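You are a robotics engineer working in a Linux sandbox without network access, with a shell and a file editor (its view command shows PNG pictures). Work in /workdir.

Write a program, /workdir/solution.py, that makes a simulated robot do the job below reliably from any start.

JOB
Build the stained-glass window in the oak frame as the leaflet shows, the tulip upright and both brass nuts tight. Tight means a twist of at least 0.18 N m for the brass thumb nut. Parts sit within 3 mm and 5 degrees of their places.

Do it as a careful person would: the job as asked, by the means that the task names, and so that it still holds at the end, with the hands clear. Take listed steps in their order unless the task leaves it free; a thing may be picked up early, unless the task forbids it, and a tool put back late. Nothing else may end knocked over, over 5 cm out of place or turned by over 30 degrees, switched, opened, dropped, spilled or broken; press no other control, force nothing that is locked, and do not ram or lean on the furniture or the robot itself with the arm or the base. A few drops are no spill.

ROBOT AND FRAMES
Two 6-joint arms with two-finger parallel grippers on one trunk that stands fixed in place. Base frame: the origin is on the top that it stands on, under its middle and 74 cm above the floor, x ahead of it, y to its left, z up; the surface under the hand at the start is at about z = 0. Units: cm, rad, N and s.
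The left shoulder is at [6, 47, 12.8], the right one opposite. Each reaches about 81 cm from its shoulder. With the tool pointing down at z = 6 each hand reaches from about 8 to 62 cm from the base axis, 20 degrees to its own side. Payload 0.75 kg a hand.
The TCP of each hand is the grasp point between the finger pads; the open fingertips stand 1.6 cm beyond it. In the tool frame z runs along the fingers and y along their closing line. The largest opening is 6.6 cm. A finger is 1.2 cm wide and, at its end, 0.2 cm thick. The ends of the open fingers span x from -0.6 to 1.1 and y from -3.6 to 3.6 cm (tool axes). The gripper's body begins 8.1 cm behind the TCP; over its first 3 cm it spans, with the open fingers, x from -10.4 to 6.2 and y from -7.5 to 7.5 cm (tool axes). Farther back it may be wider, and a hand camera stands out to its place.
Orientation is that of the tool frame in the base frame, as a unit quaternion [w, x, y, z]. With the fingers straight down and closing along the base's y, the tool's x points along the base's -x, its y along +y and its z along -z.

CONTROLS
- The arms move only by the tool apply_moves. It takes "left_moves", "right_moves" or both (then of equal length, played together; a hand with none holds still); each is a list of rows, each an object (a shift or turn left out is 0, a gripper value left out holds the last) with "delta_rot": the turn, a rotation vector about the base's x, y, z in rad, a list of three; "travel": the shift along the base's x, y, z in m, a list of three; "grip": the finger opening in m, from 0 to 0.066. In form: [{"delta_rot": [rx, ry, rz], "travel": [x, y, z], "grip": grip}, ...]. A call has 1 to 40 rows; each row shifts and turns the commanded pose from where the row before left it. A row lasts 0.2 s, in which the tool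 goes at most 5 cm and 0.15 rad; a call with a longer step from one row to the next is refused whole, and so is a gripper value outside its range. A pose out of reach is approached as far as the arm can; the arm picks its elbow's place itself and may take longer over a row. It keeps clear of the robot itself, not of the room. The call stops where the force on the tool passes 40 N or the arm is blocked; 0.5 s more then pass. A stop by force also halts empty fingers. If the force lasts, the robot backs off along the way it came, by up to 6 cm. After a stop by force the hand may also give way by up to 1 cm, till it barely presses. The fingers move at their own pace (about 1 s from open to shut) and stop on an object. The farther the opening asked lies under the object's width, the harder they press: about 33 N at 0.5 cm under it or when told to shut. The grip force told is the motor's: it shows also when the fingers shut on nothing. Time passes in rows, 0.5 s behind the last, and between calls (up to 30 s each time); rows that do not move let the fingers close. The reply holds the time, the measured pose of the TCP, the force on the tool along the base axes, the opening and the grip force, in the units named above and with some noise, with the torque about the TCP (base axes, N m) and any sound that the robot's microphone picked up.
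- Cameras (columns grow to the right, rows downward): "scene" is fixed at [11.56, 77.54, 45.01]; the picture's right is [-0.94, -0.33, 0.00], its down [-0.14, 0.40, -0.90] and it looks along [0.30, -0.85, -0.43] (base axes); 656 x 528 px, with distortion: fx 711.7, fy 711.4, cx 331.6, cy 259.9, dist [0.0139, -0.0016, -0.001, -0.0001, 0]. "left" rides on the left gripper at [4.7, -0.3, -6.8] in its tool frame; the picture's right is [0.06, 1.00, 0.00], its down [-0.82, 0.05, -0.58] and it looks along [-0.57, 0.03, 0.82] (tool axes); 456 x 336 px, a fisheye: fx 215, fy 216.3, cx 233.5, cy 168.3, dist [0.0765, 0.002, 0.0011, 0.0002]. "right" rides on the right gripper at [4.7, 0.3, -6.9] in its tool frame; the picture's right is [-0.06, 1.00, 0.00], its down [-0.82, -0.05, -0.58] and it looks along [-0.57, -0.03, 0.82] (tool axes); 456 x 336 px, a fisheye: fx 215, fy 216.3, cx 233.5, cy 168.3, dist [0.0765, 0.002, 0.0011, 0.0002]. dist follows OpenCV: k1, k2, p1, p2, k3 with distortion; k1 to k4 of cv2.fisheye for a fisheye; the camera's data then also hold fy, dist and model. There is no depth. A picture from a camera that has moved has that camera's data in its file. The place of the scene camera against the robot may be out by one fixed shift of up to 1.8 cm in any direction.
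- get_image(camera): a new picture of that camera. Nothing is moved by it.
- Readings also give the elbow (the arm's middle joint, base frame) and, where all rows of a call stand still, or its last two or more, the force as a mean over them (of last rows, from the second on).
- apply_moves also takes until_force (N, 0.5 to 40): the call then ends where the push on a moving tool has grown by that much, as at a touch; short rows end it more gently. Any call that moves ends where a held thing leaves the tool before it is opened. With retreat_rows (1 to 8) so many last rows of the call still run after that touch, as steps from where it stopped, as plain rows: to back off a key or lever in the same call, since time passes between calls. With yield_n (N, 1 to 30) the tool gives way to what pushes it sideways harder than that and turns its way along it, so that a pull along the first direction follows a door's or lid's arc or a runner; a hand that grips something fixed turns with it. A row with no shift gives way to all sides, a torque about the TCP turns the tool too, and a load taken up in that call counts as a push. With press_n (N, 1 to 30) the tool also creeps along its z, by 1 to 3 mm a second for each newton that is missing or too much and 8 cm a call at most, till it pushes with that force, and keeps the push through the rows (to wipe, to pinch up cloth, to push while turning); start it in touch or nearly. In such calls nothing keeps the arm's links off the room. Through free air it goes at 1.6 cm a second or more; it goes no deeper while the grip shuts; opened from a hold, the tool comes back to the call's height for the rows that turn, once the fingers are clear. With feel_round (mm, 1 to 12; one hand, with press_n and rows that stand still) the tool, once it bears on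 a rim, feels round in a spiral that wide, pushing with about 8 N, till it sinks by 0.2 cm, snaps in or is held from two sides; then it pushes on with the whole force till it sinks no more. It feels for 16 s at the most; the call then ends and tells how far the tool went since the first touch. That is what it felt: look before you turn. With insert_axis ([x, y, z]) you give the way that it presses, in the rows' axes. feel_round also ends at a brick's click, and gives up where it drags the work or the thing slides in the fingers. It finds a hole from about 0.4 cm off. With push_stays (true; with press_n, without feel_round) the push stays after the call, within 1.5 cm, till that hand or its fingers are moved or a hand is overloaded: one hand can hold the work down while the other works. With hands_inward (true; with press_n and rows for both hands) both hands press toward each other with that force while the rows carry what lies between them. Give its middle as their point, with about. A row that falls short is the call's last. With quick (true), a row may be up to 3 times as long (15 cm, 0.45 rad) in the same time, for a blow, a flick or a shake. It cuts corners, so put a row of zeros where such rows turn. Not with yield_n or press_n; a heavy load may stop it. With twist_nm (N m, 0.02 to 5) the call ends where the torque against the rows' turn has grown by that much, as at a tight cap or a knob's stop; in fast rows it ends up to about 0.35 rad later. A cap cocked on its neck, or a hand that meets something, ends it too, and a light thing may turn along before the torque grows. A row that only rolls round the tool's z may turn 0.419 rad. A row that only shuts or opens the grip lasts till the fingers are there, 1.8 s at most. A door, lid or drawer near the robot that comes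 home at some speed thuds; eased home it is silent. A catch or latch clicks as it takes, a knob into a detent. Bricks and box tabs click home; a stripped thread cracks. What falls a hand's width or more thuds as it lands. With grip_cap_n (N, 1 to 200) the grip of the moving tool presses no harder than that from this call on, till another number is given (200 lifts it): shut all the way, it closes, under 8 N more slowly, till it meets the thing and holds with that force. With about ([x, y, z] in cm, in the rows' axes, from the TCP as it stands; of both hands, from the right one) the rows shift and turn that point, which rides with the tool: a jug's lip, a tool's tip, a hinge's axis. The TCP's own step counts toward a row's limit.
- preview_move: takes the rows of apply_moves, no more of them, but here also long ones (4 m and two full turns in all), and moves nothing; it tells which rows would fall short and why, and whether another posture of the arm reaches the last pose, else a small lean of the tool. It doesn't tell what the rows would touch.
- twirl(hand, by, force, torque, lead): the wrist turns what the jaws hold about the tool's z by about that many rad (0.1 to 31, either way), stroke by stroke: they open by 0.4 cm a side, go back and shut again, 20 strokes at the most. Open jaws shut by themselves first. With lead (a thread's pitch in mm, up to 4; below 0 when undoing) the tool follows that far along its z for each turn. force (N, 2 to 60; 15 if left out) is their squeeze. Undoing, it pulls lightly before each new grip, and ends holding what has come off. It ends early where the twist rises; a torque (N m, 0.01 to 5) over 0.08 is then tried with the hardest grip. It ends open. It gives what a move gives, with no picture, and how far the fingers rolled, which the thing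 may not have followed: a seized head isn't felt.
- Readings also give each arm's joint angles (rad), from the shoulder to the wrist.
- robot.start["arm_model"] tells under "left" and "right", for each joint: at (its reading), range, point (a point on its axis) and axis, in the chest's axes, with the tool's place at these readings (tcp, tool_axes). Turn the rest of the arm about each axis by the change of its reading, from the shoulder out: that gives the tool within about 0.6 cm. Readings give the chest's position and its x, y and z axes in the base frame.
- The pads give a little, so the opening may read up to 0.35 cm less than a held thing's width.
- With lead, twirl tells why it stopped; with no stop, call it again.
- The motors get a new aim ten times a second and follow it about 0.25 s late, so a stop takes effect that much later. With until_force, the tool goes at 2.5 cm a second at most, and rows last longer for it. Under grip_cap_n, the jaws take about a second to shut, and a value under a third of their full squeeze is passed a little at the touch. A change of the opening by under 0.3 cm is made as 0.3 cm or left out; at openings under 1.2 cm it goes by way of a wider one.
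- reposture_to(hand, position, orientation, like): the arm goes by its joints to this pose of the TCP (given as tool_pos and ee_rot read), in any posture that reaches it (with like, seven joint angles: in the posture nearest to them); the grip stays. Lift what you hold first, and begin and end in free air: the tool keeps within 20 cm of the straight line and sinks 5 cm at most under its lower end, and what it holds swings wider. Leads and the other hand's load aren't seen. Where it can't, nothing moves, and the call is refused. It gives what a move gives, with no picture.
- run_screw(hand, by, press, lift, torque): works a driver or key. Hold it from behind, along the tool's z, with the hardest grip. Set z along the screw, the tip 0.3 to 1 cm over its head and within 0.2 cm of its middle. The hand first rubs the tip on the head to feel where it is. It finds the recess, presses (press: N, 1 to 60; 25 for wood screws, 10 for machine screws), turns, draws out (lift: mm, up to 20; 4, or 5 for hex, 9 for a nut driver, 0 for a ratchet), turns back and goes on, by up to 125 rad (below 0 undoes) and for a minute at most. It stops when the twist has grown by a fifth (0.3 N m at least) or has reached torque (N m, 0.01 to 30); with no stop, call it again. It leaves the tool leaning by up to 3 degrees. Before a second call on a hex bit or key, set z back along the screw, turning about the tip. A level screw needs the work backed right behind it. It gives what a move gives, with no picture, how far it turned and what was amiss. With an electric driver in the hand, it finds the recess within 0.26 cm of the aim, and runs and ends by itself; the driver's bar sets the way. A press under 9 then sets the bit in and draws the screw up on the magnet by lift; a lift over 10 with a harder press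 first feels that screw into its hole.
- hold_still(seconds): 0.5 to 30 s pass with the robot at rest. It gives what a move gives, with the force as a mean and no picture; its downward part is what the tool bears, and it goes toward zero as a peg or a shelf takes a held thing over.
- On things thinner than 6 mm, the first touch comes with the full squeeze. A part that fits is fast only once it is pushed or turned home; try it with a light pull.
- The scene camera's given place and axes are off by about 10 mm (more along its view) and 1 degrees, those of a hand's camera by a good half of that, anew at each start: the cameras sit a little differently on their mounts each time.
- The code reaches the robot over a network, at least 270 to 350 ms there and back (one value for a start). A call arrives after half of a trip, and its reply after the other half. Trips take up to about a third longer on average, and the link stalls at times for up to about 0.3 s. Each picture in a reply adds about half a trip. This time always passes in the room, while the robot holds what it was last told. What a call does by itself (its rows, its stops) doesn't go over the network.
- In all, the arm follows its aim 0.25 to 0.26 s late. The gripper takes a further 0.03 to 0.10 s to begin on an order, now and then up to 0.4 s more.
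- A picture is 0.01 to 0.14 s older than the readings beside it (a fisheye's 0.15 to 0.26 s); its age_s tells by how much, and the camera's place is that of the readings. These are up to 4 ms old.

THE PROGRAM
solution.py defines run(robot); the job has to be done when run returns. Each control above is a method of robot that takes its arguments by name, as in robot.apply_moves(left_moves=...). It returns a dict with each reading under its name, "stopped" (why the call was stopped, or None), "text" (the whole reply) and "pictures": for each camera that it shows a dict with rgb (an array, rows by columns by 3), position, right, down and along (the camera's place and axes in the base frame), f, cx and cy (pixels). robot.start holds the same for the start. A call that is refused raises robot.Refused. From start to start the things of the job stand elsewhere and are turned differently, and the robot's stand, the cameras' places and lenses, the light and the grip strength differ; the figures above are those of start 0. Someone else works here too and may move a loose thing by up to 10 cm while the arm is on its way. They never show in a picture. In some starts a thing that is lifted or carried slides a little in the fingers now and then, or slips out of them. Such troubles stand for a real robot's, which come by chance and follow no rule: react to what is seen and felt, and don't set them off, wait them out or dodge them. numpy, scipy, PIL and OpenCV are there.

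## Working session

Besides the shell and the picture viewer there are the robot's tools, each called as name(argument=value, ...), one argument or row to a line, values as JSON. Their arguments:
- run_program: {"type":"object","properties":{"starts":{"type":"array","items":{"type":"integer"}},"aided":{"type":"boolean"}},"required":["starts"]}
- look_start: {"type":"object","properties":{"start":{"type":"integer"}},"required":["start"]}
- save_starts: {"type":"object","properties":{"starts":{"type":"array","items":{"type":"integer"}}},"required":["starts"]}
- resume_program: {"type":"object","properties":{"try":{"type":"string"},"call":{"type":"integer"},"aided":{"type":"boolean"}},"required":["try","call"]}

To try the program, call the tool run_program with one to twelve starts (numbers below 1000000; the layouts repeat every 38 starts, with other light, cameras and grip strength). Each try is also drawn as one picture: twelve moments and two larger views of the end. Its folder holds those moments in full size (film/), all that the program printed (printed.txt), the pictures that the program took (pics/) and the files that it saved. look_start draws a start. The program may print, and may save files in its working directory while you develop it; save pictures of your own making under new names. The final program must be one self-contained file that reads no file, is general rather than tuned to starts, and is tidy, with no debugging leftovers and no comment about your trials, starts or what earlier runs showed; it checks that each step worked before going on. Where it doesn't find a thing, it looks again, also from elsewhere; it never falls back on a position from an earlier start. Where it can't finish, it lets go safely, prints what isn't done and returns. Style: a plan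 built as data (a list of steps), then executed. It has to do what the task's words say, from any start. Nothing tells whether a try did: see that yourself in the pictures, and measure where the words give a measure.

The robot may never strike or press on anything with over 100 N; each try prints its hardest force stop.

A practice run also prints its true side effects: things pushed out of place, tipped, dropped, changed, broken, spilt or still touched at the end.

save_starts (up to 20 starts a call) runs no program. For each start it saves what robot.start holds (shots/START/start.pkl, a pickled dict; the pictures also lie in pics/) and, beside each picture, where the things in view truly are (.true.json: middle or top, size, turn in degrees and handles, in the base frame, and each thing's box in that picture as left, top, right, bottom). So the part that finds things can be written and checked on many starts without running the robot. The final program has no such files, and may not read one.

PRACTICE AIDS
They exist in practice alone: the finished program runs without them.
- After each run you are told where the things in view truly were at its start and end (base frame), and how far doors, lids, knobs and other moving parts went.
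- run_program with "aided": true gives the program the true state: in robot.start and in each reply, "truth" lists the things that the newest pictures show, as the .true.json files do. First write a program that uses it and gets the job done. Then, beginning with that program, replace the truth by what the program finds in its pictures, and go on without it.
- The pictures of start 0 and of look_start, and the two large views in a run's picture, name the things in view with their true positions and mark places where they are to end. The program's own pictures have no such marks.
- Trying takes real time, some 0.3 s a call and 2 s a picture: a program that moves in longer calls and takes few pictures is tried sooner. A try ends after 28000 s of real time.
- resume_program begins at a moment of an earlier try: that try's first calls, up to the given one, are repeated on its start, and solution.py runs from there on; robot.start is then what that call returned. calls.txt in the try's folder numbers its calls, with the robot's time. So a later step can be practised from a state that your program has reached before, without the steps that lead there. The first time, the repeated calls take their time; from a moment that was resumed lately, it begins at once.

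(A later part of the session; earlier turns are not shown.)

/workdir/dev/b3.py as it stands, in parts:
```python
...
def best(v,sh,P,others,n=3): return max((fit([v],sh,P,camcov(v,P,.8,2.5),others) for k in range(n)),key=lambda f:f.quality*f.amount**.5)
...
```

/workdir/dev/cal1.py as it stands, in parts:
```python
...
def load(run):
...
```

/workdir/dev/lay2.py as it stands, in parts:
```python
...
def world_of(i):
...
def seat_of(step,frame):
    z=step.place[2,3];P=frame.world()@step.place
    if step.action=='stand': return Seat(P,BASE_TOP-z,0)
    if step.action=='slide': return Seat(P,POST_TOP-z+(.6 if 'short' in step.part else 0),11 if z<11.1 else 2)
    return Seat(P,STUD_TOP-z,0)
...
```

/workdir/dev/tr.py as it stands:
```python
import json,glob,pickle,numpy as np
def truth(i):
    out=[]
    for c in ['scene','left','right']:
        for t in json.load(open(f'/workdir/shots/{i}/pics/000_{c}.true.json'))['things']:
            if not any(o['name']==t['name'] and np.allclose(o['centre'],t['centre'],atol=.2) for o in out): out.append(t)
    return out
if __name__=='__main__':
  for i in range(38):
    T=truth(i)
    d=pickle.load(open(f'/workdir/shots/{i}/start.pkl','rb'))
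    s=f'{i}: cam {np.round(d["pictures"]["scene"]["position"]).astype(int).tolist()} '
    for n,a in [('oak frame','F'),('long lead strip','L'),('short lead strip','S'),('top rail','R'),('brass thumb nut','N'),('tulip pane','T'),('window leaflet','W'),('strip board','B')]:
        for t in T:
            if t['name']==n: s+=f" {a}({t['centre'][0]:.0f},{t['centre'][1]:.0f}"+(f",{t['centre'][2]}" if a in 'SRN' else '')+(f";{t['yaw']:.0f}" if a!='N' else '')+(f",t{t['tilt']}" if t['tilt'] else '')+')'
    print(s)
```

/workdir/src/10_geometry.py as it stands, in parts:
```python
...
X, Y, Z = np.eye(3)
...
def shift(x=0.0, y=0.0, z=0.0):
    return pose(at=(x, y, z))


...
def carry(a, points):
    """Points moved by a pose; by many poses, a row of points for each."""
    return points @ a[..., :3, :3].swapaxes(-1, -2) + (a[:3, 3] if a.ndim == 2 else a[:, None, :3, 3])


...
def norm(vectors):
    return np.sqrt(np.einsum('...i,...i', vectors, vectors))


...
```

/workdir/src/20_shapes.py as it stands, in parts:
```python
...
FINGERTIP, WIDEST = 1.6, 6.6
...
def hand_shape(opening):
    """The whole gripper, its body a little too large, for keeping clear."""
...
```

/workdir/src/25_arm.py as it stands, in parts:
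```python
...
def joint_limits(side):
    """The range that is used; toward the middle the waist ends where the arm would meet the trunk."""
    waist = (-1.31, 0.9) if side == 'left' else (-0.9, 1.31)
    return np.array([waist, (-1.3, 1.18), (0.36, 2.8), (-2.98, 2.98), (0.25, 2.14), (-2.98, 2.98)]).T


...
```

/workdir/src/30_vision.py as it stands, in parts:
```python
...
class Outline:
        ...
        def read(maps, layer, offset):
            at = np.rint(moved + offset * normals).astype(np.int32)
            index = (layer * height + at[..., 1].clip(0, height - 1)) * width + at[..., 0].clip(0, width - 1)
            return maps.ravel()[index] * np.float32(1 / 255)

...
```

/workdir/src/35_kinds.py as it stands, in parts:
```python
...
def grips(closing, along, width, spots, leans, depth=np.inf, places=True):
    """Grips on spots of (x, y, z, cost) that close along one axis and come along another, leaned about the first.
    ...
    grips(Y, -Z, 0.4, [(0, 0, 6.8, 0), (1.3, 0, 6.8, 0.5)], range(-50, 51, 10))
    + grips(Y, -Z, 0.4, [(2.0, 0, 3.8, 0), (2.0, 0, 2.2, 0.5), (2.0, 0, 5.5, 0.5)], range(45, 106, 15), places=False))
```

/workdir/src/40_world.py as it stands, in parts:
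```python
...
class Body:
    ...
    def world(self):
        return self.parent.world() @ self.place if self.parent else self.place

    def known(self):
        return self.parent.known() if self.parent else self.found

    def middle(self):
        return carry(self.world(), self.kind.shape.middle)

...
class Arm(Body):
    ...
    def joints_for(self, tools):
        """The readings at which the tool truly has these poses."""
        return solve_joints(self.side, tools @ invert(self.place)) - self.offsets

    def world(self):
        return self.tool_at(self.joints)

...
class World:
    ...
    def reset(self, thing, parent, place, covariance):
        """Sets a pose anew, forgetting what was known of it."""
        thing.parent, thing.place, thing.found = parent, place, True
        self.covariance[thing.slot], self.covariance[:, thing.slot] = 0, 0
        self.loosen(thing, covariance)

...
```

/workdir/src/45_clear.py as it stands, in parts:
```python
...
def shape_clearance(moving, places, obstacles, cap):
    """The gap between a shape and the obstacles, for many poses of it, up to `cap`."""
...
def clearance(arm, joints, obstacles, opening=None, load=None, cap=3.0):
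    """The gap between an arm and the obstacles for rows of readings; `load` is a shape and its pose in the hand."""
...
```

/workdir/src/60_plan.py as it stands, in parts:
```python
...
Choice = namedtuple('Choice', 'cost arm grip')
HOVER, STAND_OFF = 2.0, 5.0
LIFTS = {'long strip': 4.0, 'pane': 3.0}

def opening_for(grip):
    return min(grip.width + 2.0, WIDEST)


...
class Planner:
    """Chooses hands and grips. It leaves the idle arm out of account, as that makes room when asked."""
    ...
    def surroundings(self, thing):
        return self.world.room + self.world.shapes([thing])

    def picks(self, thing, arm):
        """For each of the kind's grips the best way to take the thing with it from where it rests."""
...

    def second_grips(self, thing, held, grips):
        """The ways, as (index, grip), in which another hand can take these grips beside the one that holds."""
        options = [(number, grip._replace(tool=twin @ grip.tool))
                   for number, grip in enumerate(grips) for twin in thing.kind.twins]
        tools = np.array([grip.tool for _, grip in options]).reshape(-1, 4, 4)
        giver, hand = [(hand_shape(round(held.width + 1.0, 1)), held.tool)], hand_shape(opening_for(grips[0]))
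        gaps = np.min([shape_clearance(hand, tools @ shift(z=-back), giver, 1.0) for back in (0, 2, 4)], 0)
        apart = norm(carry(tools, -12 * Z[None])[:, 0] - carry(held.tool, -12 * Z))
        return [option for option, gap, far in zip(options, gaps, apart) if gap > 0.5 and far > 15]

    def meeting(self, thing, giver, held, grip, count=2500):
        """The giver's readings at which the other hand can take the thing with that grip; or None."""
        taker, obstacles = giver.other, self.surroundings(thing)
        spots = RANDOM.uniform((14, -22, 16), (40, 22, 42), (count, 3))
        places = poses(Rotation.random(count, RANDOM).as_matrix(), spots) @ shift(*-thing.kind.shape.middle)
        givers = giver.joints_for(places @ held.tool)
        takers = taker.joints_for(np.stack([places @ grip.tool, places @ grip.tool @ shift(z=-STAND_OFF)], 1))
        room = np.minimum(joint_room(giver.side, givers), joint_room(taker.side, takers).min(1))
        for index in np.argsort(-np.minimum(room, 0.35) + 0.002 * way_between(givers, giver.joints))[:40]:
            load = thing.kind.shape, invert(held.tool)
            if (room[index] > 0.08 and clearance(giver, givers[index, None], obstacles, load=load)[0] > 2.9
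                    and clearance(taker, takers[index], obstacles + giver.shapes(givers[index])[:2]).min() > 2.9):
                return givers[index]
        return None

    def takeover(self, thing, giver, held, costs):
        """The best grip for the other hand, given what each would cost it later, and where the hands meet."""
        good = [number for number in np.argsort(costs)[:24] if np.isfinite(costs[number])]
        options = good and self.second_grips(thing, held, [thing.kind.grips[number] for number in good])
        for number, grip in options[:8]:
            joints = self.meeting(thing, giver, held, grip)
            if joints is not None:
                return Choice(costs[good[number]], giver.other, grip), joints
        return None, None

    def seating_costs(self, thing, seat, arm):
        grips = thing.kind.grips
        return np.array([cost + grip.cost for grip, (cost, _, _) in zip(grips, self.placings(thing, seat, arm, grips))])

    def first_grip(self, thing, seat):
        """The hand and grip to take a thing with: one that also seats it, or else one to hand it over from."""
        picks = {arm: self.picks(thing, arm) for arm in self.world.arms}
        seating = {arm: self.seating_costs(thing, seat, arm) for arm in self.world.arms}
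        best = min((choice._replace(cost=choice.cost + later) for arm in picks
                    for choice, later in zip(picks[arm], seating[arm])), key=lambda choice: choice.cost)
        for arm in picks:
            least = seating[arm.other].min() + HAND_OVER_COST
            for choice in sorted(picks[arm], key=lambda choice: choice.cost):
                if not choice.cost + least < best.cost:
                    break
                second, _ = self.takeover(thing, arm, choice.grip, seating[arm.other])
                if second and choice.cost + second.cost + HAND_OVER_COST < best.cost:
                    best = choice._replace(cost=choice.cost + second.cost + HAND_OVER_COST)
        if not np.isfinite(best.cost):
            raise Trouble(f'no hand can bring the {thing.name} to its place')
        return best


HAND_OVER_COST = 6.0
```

```bash
cd /workdir; python3 - <<'E'
p='src/35_kinds.py';s=open(p).read()
s=s.replace("(2.0, 0, 5.5, 0.5)], range(45, 106, 15), places=False))","(2.0, 0, 5.5, 0.5)], range(45, 106, 15), places=False)\n    + grips(X, -Z, 6.0, [(0, 0, 6.2, 2), (0, 0, 4.5, 2)], range(30, 91, 15), places=False))")
open(p,'w').write(s)
p='src/60_plan.py';s=open(p).read()
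a=s.index("    def second_grips");b=s.index("    def meeting")
s=s[:a]+'''    def second_grips(self, thing, held, grip):
        """The ways in which another hand can take a grip beside the one that holds."""
        tools = np.array(thing.kind.twins) @ grip.tool
        tools = tools[norm(carry(tools, -12 * Z[None])[:, 0] - carry(held.tool, -12 * Z)) > 15]
        giver, hand = [(hand_shape(opening_for(held, 1.0)), held.tool)], hand_shape(opening_for(grip))
        for back in (0, 2, 4):
            if len(tools):
                tools = tools[shape_clearance(hand, tools @ shift(z=-back), giver, 1.0) > 0.5]
        return [grip._replace(tool=tool) for tool in tools]

'''+s[b:]
a=s.index("        good = [number");b=s.index("    def seating_costs")
s=s[:a]+'''        options = ((costs[number], grip) for number in np.argsort(costs) if costs[number] < limit
                   for grip in self.second_grips(thing, held, thing.kind.grips[number]))
        for cost, grip in itertools.islice(options, 6):
            joints = self.meeting(thing, giver, held, grip)
            if joints is not None:
                return Choice(cost, giver.other, grip), joints
        return None, None

'''+s[b:]
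s=s.replace("def takeover(self, thing, giver, held, costs):","def takeover(self, thing, giver, held, costs, limit=np.inf):")
s=s.replace('''                second, _ = self.takeover(thing, arm, choice.grip, seating[arm.other])
                if second and choice.cost + second.cost + HAND_OVER_COST < best.cost:
''','''                limit = best.cost - choice.cost - HAND_OVER_COST
                second, _ = self.takeover(thing, arm, choice.grip, seating[arm.other], limit)
                if second:
''')
s=s.replace('''def opening_for(grip):
    return min(grip.width + 2.0, WIDEST)''','''def opening_for(grip, room=2.0):
    return round(min(grip.width + room, WIDEST), 1)''')
s=s.replace("\n\nHAND_OVER_COST = 6.0\n","").replace("HOVER, STAND_OFF = 2.0, 5.0","HOVER, STAND_OFF, HAND_OVER_COST = 2.0, 5.0, 6.0")
open(p,'w').write(s)
E
cd dev; (python3 lay2.py $(seq 0 18) > ../tmp/a.txt 2>&1 &  python3 lay2.py $(seq 19 37) > ../tmp/b.txt 2>&1; wait); cat ../tmp/a.txt ../tmp/b.txt | sed 's/ | /|/g'
```

```text
0 5s Lr 5/0/50|Lr 2/0/50|Bl 9/8/10|Ll 8/4/29|Bl 11/9/40|Sl 7/0/0|Sr 5/2/19|Sr 7/0/0|Al 2/0/10|Tl 2/1/29|Al 3/1/40|Tr 1/0/19|Br 4/0/40|Br 3/0/29
1 6s Lr 6/0/29|Lr 6/0/0|Bl 8/6/10|Ll 8/4/29|Bl 11/10/40|Sr> 11/0/0|Sl 8/1/10|Sr 4/1/10|Al 1/1/10|Tl 2/1/29|Al 3/2/40|Tr 1/0/29|Br 3/0/40|Br 3/0/19
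2 3s Lr 1/0/50|Lr 3/0/70|Bl 11/10/40|Ll 6/3/19|Bl 8/6/10|Sl 9/5/29|Sl 5/2/19|Sr 14/8/50|Al 3/2/40|Tl 1/0/19|Al 1/1/10|Tr 6/0/50|Br 3/0/10|Br 4/0/40
3 6s Lr 1/0/50|Lr 2/0/70|Bl 8/6/10|Ll 6/3/19|Bl 11/10/40|S NONE|Sr 4/2/10|Sr 7/1/10|Al 1/1/10|Tl 1/0/19|Al 3/2/40|Tr 2/0/19|Br 3/0/29|Br 3/0/0
4 6s Lr 6/0/0|Lr 6/0/15|Bl 12/8/40|Ll 8/4/30|Bl 9/8/10|Sr 4/1/10|Sr 6/1/10|S NONE|Al 4/0/40|Tl 2/1/30|Al 2/0/10|Tr 2/0/30|Br 3/0/10|B NONE
5 5s Lr 2/0/50|Lr 6/0/0|Bl 11/7/19|Ll 11/10/40|Bl 13/10/50|Sl 8/6/10|Sr 6/2/19|S NONE|Al 2/0/19|Tl 5/2/29|Al 5/2/50|T NONE|Bl 4/0/40|Br 3/0/10
6 4s Lr 1/0/50|Lr 1/0/70|B NONE|Ll> 14/3/19|Bl> 13/3/19|Sr 4/2/19|Sr 4/2/0|Sr 4/1/10|Al> 10/0/10|Tl> 10/0/19|Al> 7/0/19|Tr 2/0/19|Br 3/0/19|Br 4/0/40
7 3s Lr 1/0/70|Lr 1/0/70|B NONE|Ll 9/4/19|Bl 10/5/29|Sr 4/2/19|Sr 4/2/10|Sr 4/1/10|Al> 11/1/50|Tl 5/0/19|Al 3/1/29|Tr 1/0/0|Br 3/0/29|Br 3/0/20
8 4s Lr 1/0/50|Lr 1/0/59|Bl 9/5/29|Ll 6/3/19|Bl 8/6/0|Sr 6/3/10|Sr 4/2/10|S NONE|Al 2/1/29|Tl 1/0/19|Al 1/1/10|Tr 2/0/29|Br 4/0/40|Br 4/0/40
9 4s Lr 1/0/50|Lr 1/0/50|Bl> 20/10/40|Lr 12/10/29|Br 6/3/19|Sr 4/1/10|Sr 4/2/0|Sr 4/1/10|Ar 5/2/50|Tl> 13/2/40|Ar 2/0/19|Tr 0/0/0|Br 3/0/30|Br 3/0/19
10 6s Lr 6/0/0|Lr 6/0/0|Bl 9/7/20|Ll 11/10/40|Bl> 17/7/20|Sr 5/2/20|Sr 6/2/20|Sr 4/1/10|Al 2/0/20|Tl 3/2/40|Al 5/2/50|Tr 2/0/30|Bl 3/0/10|Br 3/0/10
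11 3s Lr 1/0/50|Lr 1/0/70|Bl 12/7/40|Ll 8/4/30|Bl 11/6/20|Sr 8/4/30|Sr 5/2/20|S NONE|Al 3/2/40|Tl 3/1/30|Al 4/0/20|Tr 2/0/30|Br 4/0/40|Br 3/0/10
12 3s Lr 1/0/50|Lr 1/0/50|Br 11/6/29|L NONE|Bl> 15/3/19|Sr 5/2/19|S NONE|-|A NONE|Tr 2/0/10|Ar 8/2/19|Tr 1/0/10|Bl 9/0/40|Br 4/0/40
13 6s Lr 1/0/50|Lr 1/0/59|Bl> 17/6/29|Ll> 13/3/19|Bl> 16/6/10|Sl> 12/1/10|Sr 4/2/0|Sr 4/1/10|Al> 9/1/29|Tl> 7/0/19|Al> 9/1/10|T NONE|Bl 4/0/40|Br 3/0/10
14 2s Lr 2/0/59|Lr 6/0/14|Br 9/3/19|Lr 13/10/19|Br 8/3/19|Sr 5/1/10|Sr 5/2/10|Sr 9/2/19|A NONE|Tr 2/0/10|Ar 3/0/19|Tr 1/0/19|Br 3/0/0|Br 3/0/20
15 4s Lr 3/0/59|Lr 6/0/14|Bl 10/8/19|Ll 11/10/40|Bl 12/10/50|Sr> 15/4/10|S NONE|S NONE|Al 2/0/19|Tl 4/2/40|Al 5/2/50|Tr 1/0/19|Bl 3/0/19|Br 3/0/0
16 4s Lr 1/0/50|Lr 1/0/50|Bl> 19/10/50|Lr 12/10/29|Br 10/7/19|Sr 4/2/19|Sr 5/2/0|S NONE|Al> 11/2/29|Tl> 8/0/19|Ar 3/1/10|Tr 1/0/10|Br 3/0/29|Br 3/0/0
17 5s Lr 6/0/15|Lr 6/0/0|Bl 9/7/20|Ll 10/8/30|Bl> 15/10/30|Sr 6/2/20|Sr 5/2/20|Sr 6/1/10|Al 2/0/20|Tl 2/0/30|Al 5/2/50|Tr 1/0/20|Br 3/0/30|Br 3/0/20
18 5s Lr 1/0/70|Lr 6/0/15|Bl 5/2/10|Ll 5/2/10|Bl 5/2/10|Sr> 11/0/0|Sr 10/2/20|S NONE|Al 0/0/10|Tl 0/0/10|Al 0/0/10|Tr> 8/0/20|Br 4/0/40|Br 4/0/30
19 5s Lr 1/0/50|Lr 1/0/50|Bl> 19/10/40|Lr 12/10/40|Br 11/10/40|Sr 4/1/10|S NONE|Sr 5/2/19|Al> 9/0/19|Tr 6/2/50|Ar 2/1/29|Tr 0/0/0|Bl 5/0/50|Br 3/0/29
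20 6s Lr 6/0/15|Lr 6/0/0|Bl 9/7/20|Ll 10/9/30|Bl 13/10/40|Sr 6/2/20|Sr 4/2/10|Sr 4/1/10|Al 2/0/20|Tl 2/1/30|Al 5/2/50|T NONE|Br 3/0/30|Br 4/0/30
21 6s Lr 1/0/50|Lr 1/0/70|Bl> 15/3/20|Ll> 13/3/20|Bl> 14/3/20|Sr 4/1/10|Sl> 12/1/10|Sr 5/2/20|Al> 8/0/0|Tl> 9/2/30|Al> 8/1/30|T NONE|Br 3/0/0|Br 4/0/40
22 4s Lr 1/0/50|Lr 1/0/70|Bl 11/10/40|Ll 9/4/29|Bl 12/6/19|Sr 8/4/29|Sr 5/2/19|Sr 10/6/10|Al 3/2/40|Tl 3/1/29|Al 5/0/19|Tr 1/0/19|Br 6/0/40|Br 3/0/19
23 6s Lr 3/0/50|Lr 6/0/15|Bl 9/8/10|Ll 8/4/30|Bl 11/9/40|Sr> 15/4/10|S NONE|Sr 4/1/10|Al 2/0/10|Tl 2/1/30|Al 3/1/40|Tr 1/0/20|Br 3/0/40|Br 3/0/20
24 5s Lr 3/0/70|Lr 2/0/70|Bl 11/6/30|Ll 6/3/20|Bl 7/5/0|Sr> 14/3/29|Sr> 12/1/10|Sr> 11/0/0|Al 2/2/30|Tl 1/0/20|Al 1/0/0|Tr> 8/0/30|Br 3/0/20|Br 4/0/30
25 2s Lr 1/0/50|Lr 1/0/70|B NONE|Ll> 19/10/40|Bl> 17/8/29|Sr 12/8/50|Sr 7/4/29|Sr 8/6/19|A NONE|Tr 5/2/40|Ar 7/2/50|Tr 1/0/40|B NONE|Br 3/0/29
26 4s Lr 3/0/50|Lr 3/0/70|Bl 8/6/10|Ll 8/4/29|Bl 11/10/40|Sl 6/0/0|Sr 7/2/19|S NONE|Al 1/1/10|Tl 2/1/29|Al 3/2/40|Tr> 11/0/50|Br 4/0/40|Br 3/0/19
27 4s Lr 1/0/50|Lr 1/0/70|Bl> 18/10/40|Ll> 17/9/30|Bl> 22/9/20|Sl 10/4/30|Sr 10/5/20|Sr 5/0/0|Al> 11/2/40|Tl> 9/2/30|Al> 10/0/20|Tr 1/0/20|Br 4/0/40|Br 4/0/30
28 6s Lr 6/0/14|Lr 6/0/0|Bl 9/6/10|Ll 6/3/19|Bl 11/10/40|S NONE|Sl 4/2/10|S NONE|Al 1/1/10|Tl 2/0/19|Al 5/2/29|Tr 3/0/0|Br 4/0/40|Br 3/0/0
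29 5s Lr 1/0/59|Lr 2/0/80|Bl 8/6/10|Ll 7/3/19|Bl 12/10/40|Sr 5/1/10|Sr 7/2/10|Sr 6/2/19|Al 1/1/10|Tl 2/1/29|Al 3/2/40|Tr 2/0/10|Br 3/0/19|Br 4/0/50
30 6s Lr 6/0/14|Lr 6/0/29|Bl 12/10/29|Ll 6/3/19|Bl 8/6/10|Sr 4/1/10|Sr 5/2/19|Sr> 12/0/0|Al 3/2/40|Tl 1/0/19|Al 1/1/10|Tr 1/0/19|Bl 4/0/30|Br 4/0/40
31 4s Lr 1/0/50|Lr 1/0/70|B NONE|Ll> 19/10/10|Br 13/10/30|Sr 4/1/10|Sl> 11/0/0|Sr 4/2/20|Al> 8/0/20|T NONE|Ar 3/0/30|T NONE|Br 3/0/10|Br 4/0/30
32 4s Lr 1/0/50|Lr 1/0/50|Bl> 19/10/40|Lr 13/10/40|Br 10/8/29|Sr 5/2/19|Sr 5/2/19|Sr 15/8/50|Al> 9/1/19|Tl> 9/0/19|Ar 3/0/19|Tr 1/0/0|Br 4/0/50|Br 3/0/0
33 3s Lr 1/0/50|Lr 1/0/80|B NONE|Ll> 14/3/19|B NONE|S NONE|Sr 4/2/0|Sr 4/2/19|Al> 8/0/19|T NONE|Al> 12/2/10|Tr 1/0/10|Br 3/0/19|Br 3/0/19
34 6s Lr 6/0/14|Lr 6/0/0|Bl 9/8/10|Ll 8/4/29|Bl 11/9/40|Sr 8/4/29|Sr 4/2/10|Sr 6/3/10|Al 2/0/10|Tl 2/1/29|Al 3/1/40|Tr 3/0/19|Br 4/0/40|Br 3/0/20
35 3s Lr 1/0/50|Lr 1/0/70|B NONE|Ll> 14/3/19|Bl> 19/10/29|Sr 4/1/10|Sr 7/2/19|Sr 4/2/19|Al> 11/1/10|Tr 7/2/29|Al 7/2/50|Tr 3/0/19|Br 3/0/19|Br 3/0/29
36 5s Lr 6/0/14|Lr 4/0/80|Bl> 15/3/19|Ll> 13/3/19|Br 12/6/29|Sr 7/3/10|Sr 4/2/10|Sr 5/2/19|Al> 8/0/19|Tl> 9/1/29|Ar 4/1/29|Tr 0/0/10|Br 4/0/40|Br 3/0/0
37 2s Lr> 9/0/50|Lr 9/0/14|B NONE|Ll> 21/10/40|Bl> 20/8/29|S NONE|Sr 14/6/40|Sr 12/6/29|A NONE|Tl> 13/2/50|Al> 11/0/29|T NONE|Bl 4/0/40|Br 4/0/29
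```

```bash
cd /workdir/dev; cat > t.py <<'E'
from lay2 import *
st=pickle.load(open('/workdir/shots/0/start.pkl','rb'));print([np.round(j['range'],2).tolist() for j in st['arm_model']['left']['joints']] if 'joints' in st['arm_model']['left'] else st['arm_model']['left'])
def why(W,P,th,a):
    K=th.kind;tools=th.world()@np.array([t@g.tool for g in K.grips for t in K.twins]);op=np.repeat([opening_for(g) for g in K.grips],len(K.twins))
    way=np.stack([tools@shift(z=-5),tools,shift(z=3)@tools],1);J=a.joints_for(way);lo,hi=joint_limits(a.side)
    R=np.minimum(J-lo,hi-J).min(1);r=R.min(1);k=r.argmax()
    if r[k]<.02: return 'j%d %.2f'%(R[k].argmin(),r[k])
    ok=np.flatnonzero(r>.02);ob=P.surroundings(th);names=['table','side','front','kit','trunk','bL','bR']+[t.name for t in W.things if t.known() and t is not th]
    G=np.array([[clearance(a,J[i],[o],op[i],cap=1).min() for o in ob] for i in ok[:60]]);k=G.min(1).argmax()
    return '%d:%s %.2f'%(len(ok),names[G[k].argmin()],G[k].min())
for i in map(int,sys.argv[1:]):
    W,S=world_of(i);P=Planner(W)
    for k,step in enumerate(PLAN):
        seat=seat_of(step,S.frame);c=[t for t in W.things if t.name==step.part and not t.built and t.known()]
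        if not c: continue
        th=c[0]
        try: P.first_grip(th,seat)
        except Trouble:
            print(i,k,th.name,np.round(th.middle()),np.round(seat.place[:2,3]),*['%s p%d(%s) s%d'%(a.side[0],sum(c.cost<99 for c in P.picks(th,a)),why(W,P,th,a),(P.seating_costs(th,seat,a)<99).sum()) for a in W.arms])
        W.reset(th,S.frame,step.place,np.zeros((6,6)));th.built=True
E
(python3 t.py 3 4 5 6 7 8 11 12 13 14 15 16 18 19 > ../tmp/a.txt 2>&1 &  python3 t.py 20 21 23 25 26 28 31 33 35 37 > ../tmp/b.txt 2>&1; wait); cat ../tmp/a.txt; tail -n +2 ../tmp/b.txt
```

```text
{'at': [0.49114, 0.10856, 0.0, 1.39487, -0.00105, 1.65248, 0.48677], 'range': [[-3.05433, 3.05433], [-1.81514, 1.22173], [0.0, 0.0], [0.03491, 3.10669], [-3.05433, 3.05433], [-1.8326, 2.19911], [-3.05433, 3.05433]], 'point': [[6.0, 47.0, -4.8], [6.0, 47.0, 0.0], [6.0, 47.0, 0.0], [14.09, 42.67, 29.18], [31.68, 33.26, 30.52], [40.48, 28.56, 31.2], [40.35, 28.64, 20.72]], 'axis': [[0.0, 0.0, -1.0], [0.4717, 0.8818, 0.0], [0.0, 0.0, 0.0], [0.4717, 0.8818, 0.0], [-0.8798, 0.4706, -0.0671], [0.4716, 0.8818, 0.0011], [0.0122, -0.0077, 0.9999]], 'slides': [False, False, False, False, False, False, False], 'tcp': [40.25, 28.71, 11.22], 'tool_axes': [[-0.9999, 0.0035, 0.0115], [0.0036, 1.0, 0.0077], [-0.0114, 0.0077, -0.9999]]}
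3 5 short strip [  9. -13.   1.] [25.  2.] l p0(16:table -7.20) s44 r p0(53:table 0.22) s37
4 7 short strip [ 18. -24.   0.] [33.  3.] l p0(8:table -7.30) s44 r p0(73:strip board -0.25) s25
4 13 brass nut [46. -0.  2.] [33.  7.] l p0(100:leaflet -0.02) s14 r p0(104:leaflet -0.51) s8
5 7 short strip [50. -1.  1.] [37. -9.] l p0(28:oak frame -1.74) s9 r p0(41:table -7.20) s44
5 11 top rail [ 34. -42.   1.] [37. -3.] l p0(j2 -0.16) s32 r p0(90:table -0.07) s50
6 2 blue pane [19. 31.  5.] [22. -5.] l p44(113:table 1.00) s0 r p0(j0 -0.07) s10
7 2 blue pane [22. 31.  5.] [19.  0.] l p45(143:table 1.00) s0 r p0(j0 -0.03) s2
8 7 short strip [ 18. -20.   1.] [33.  7.] l p0(16:long strip -4.84) s44 r p0(76:strip board -0.04) s10
11 7 short strip [ 32. -44.   1.] [27.  1.] l p0(j2 -0.16) s18 r p0(127:side 0.01) s16
12 3 leaf pane [32. 18.  5.] [20. -5.] l p36(120:table 1.00) s0 r p0(43:oak frame -2.31) s12
12 6 short strip [ 46. -11.   1.] [20. -5.] l p0(24:table -7.20) s0 r p0(91:table 0.22) s30
12 8 amber pane [41. 18.  5.] [14. -6.] l p39(128:table 1.00) s0 r p1(15:leaflet 0.04) s17
13 11 top rail [ 33. -40.   1.] [34. -6.] l p0(j2 -0.16) s0 r p0(48:side 0.02) s52
14 8 amber pane [44.  7.  5.] [ 19. -15.] l p39(100:table 1.00) s0 r p36(55:table 1.00) s18
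15 6 short strip [ 52. -10.   1.] [39. -2.] l p0(16:table -7.20) s20 r p0(64:oak frame -0.45) s31
15 7 short strip [ 14. -11.   1.] [38. -8.] l p0(9:table -7.20) s8 r p0(40:top rail -0.37) s44
16 7 short strip [14. -9.  1.] [32. -7.] l p0(8:table -7.20) s0 r p0(40:top rail -0.09) s36
18 7 short strip [ 14. -25.   1.] [23.  4.] l p0(1:table -7.20) s37 r p2(64:strip board 0.09) s0
19 6 short strip [ 10. -11.   1.] [ 43. -13.] l p0(8:table -7.20) s0 r p0(40:table -7.20) s39
20 11 top rail [ 30. -43.   1.] [35. -3.] l p0(j2 -0.16) s36 r p0(104:side -1.49) s56
21 11 top rail [ 50. -39.   1.] [19. -9.] l p0(j2 -0.16) s0 r p0(81:strip board -0.15) s58
23 6 short strip [45. -6.  1.] [36. -1.] l p0(37:table -7.20) s27 r p0(41:oak frame -2.36) s34
25 2 blue pane [22. 30.  5.] [57. -4.] l p45(116:table 1.00) s0 r p0(4:tulip pane -1.62) s0
25 8 amber pane [39. 32.  5.] [57. -4.] l p61(155:table 1.00) s0 r p0(j2 -0.16) s0
25 12 brass nut [49.  8.  2.] [61. -3.] l p3(177:leaflet 0.20) s0 r p1(29:leaflet -0.04) s3
26 7 short strip [ 26. -30.   0.] [38. -6.] l p0(j2 -0.16) s16 r p0(80:strip board -0.25) s44
28 5 short strip [ 17. -39.   1.] [26.  2.] l p0(j2 -0.16) s44 r p0(97:strip board -0.27) s35
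28 7 short strip [ 32. -26.   0.] [ 27. -11.] l p0(j1 -0.12) s17 r p0(105:table -7.30) s44
31 2 blue pane [12. 22.  5.] [31. -6.] l p5(20:table 1.00) s0 r p0(j0 -0.06) s30
31 9 tulip pane [13. 14.  5.] [24. -6.] l p6(20:table 1.00) s0 r p0(j0 0.02) s14
31 11 top rail [ 36. -38.   1.] [24. -6.] l p0(j2 -0.16) s0 r p0(57:side -0.00) s40
33 2 blue pane [ 8. 24.  5.] [35. -1.] l p5(19:table 1.00) s0 r p0(j0 -0.04) s28
33 4 blue pane [27. 23.  5.] [23. -6.] l p49(120:table 1.00) s0 r p0(12:oak frame -4.70) s14
33 5 short strip [ 30. -18.   1.] [35. -1.] l p0(15:table -7.20) s0 r p0(119:strip board -0.22) s32
33 9 tulip pane [12. 16.  5.] [29. -4.] l p6(20:table 1.00) s0 r p0(24:oak frame -4.82) s28
37 2 blue pane [29. 28.  5.] [12.  6.] l p47(151:table 1.00) s0 r p0(j3 -0.04) s0
37 5 short strip [ 28. -43.   1.] [12.  6.] l p0(j2 -0.16) s0 r p20(120:strip board 0.22) s0
37 8 amber pane [45. 22.  5.] [12.  6.] l p59(148:table 1.00) s0 r p2(3:amber pane 0.50) s0
37 11 top rail [ 37. -12.   1.] [13.  0.] l p0(j2 -0.16) s0 r p47(112:table 0.65) s5
```

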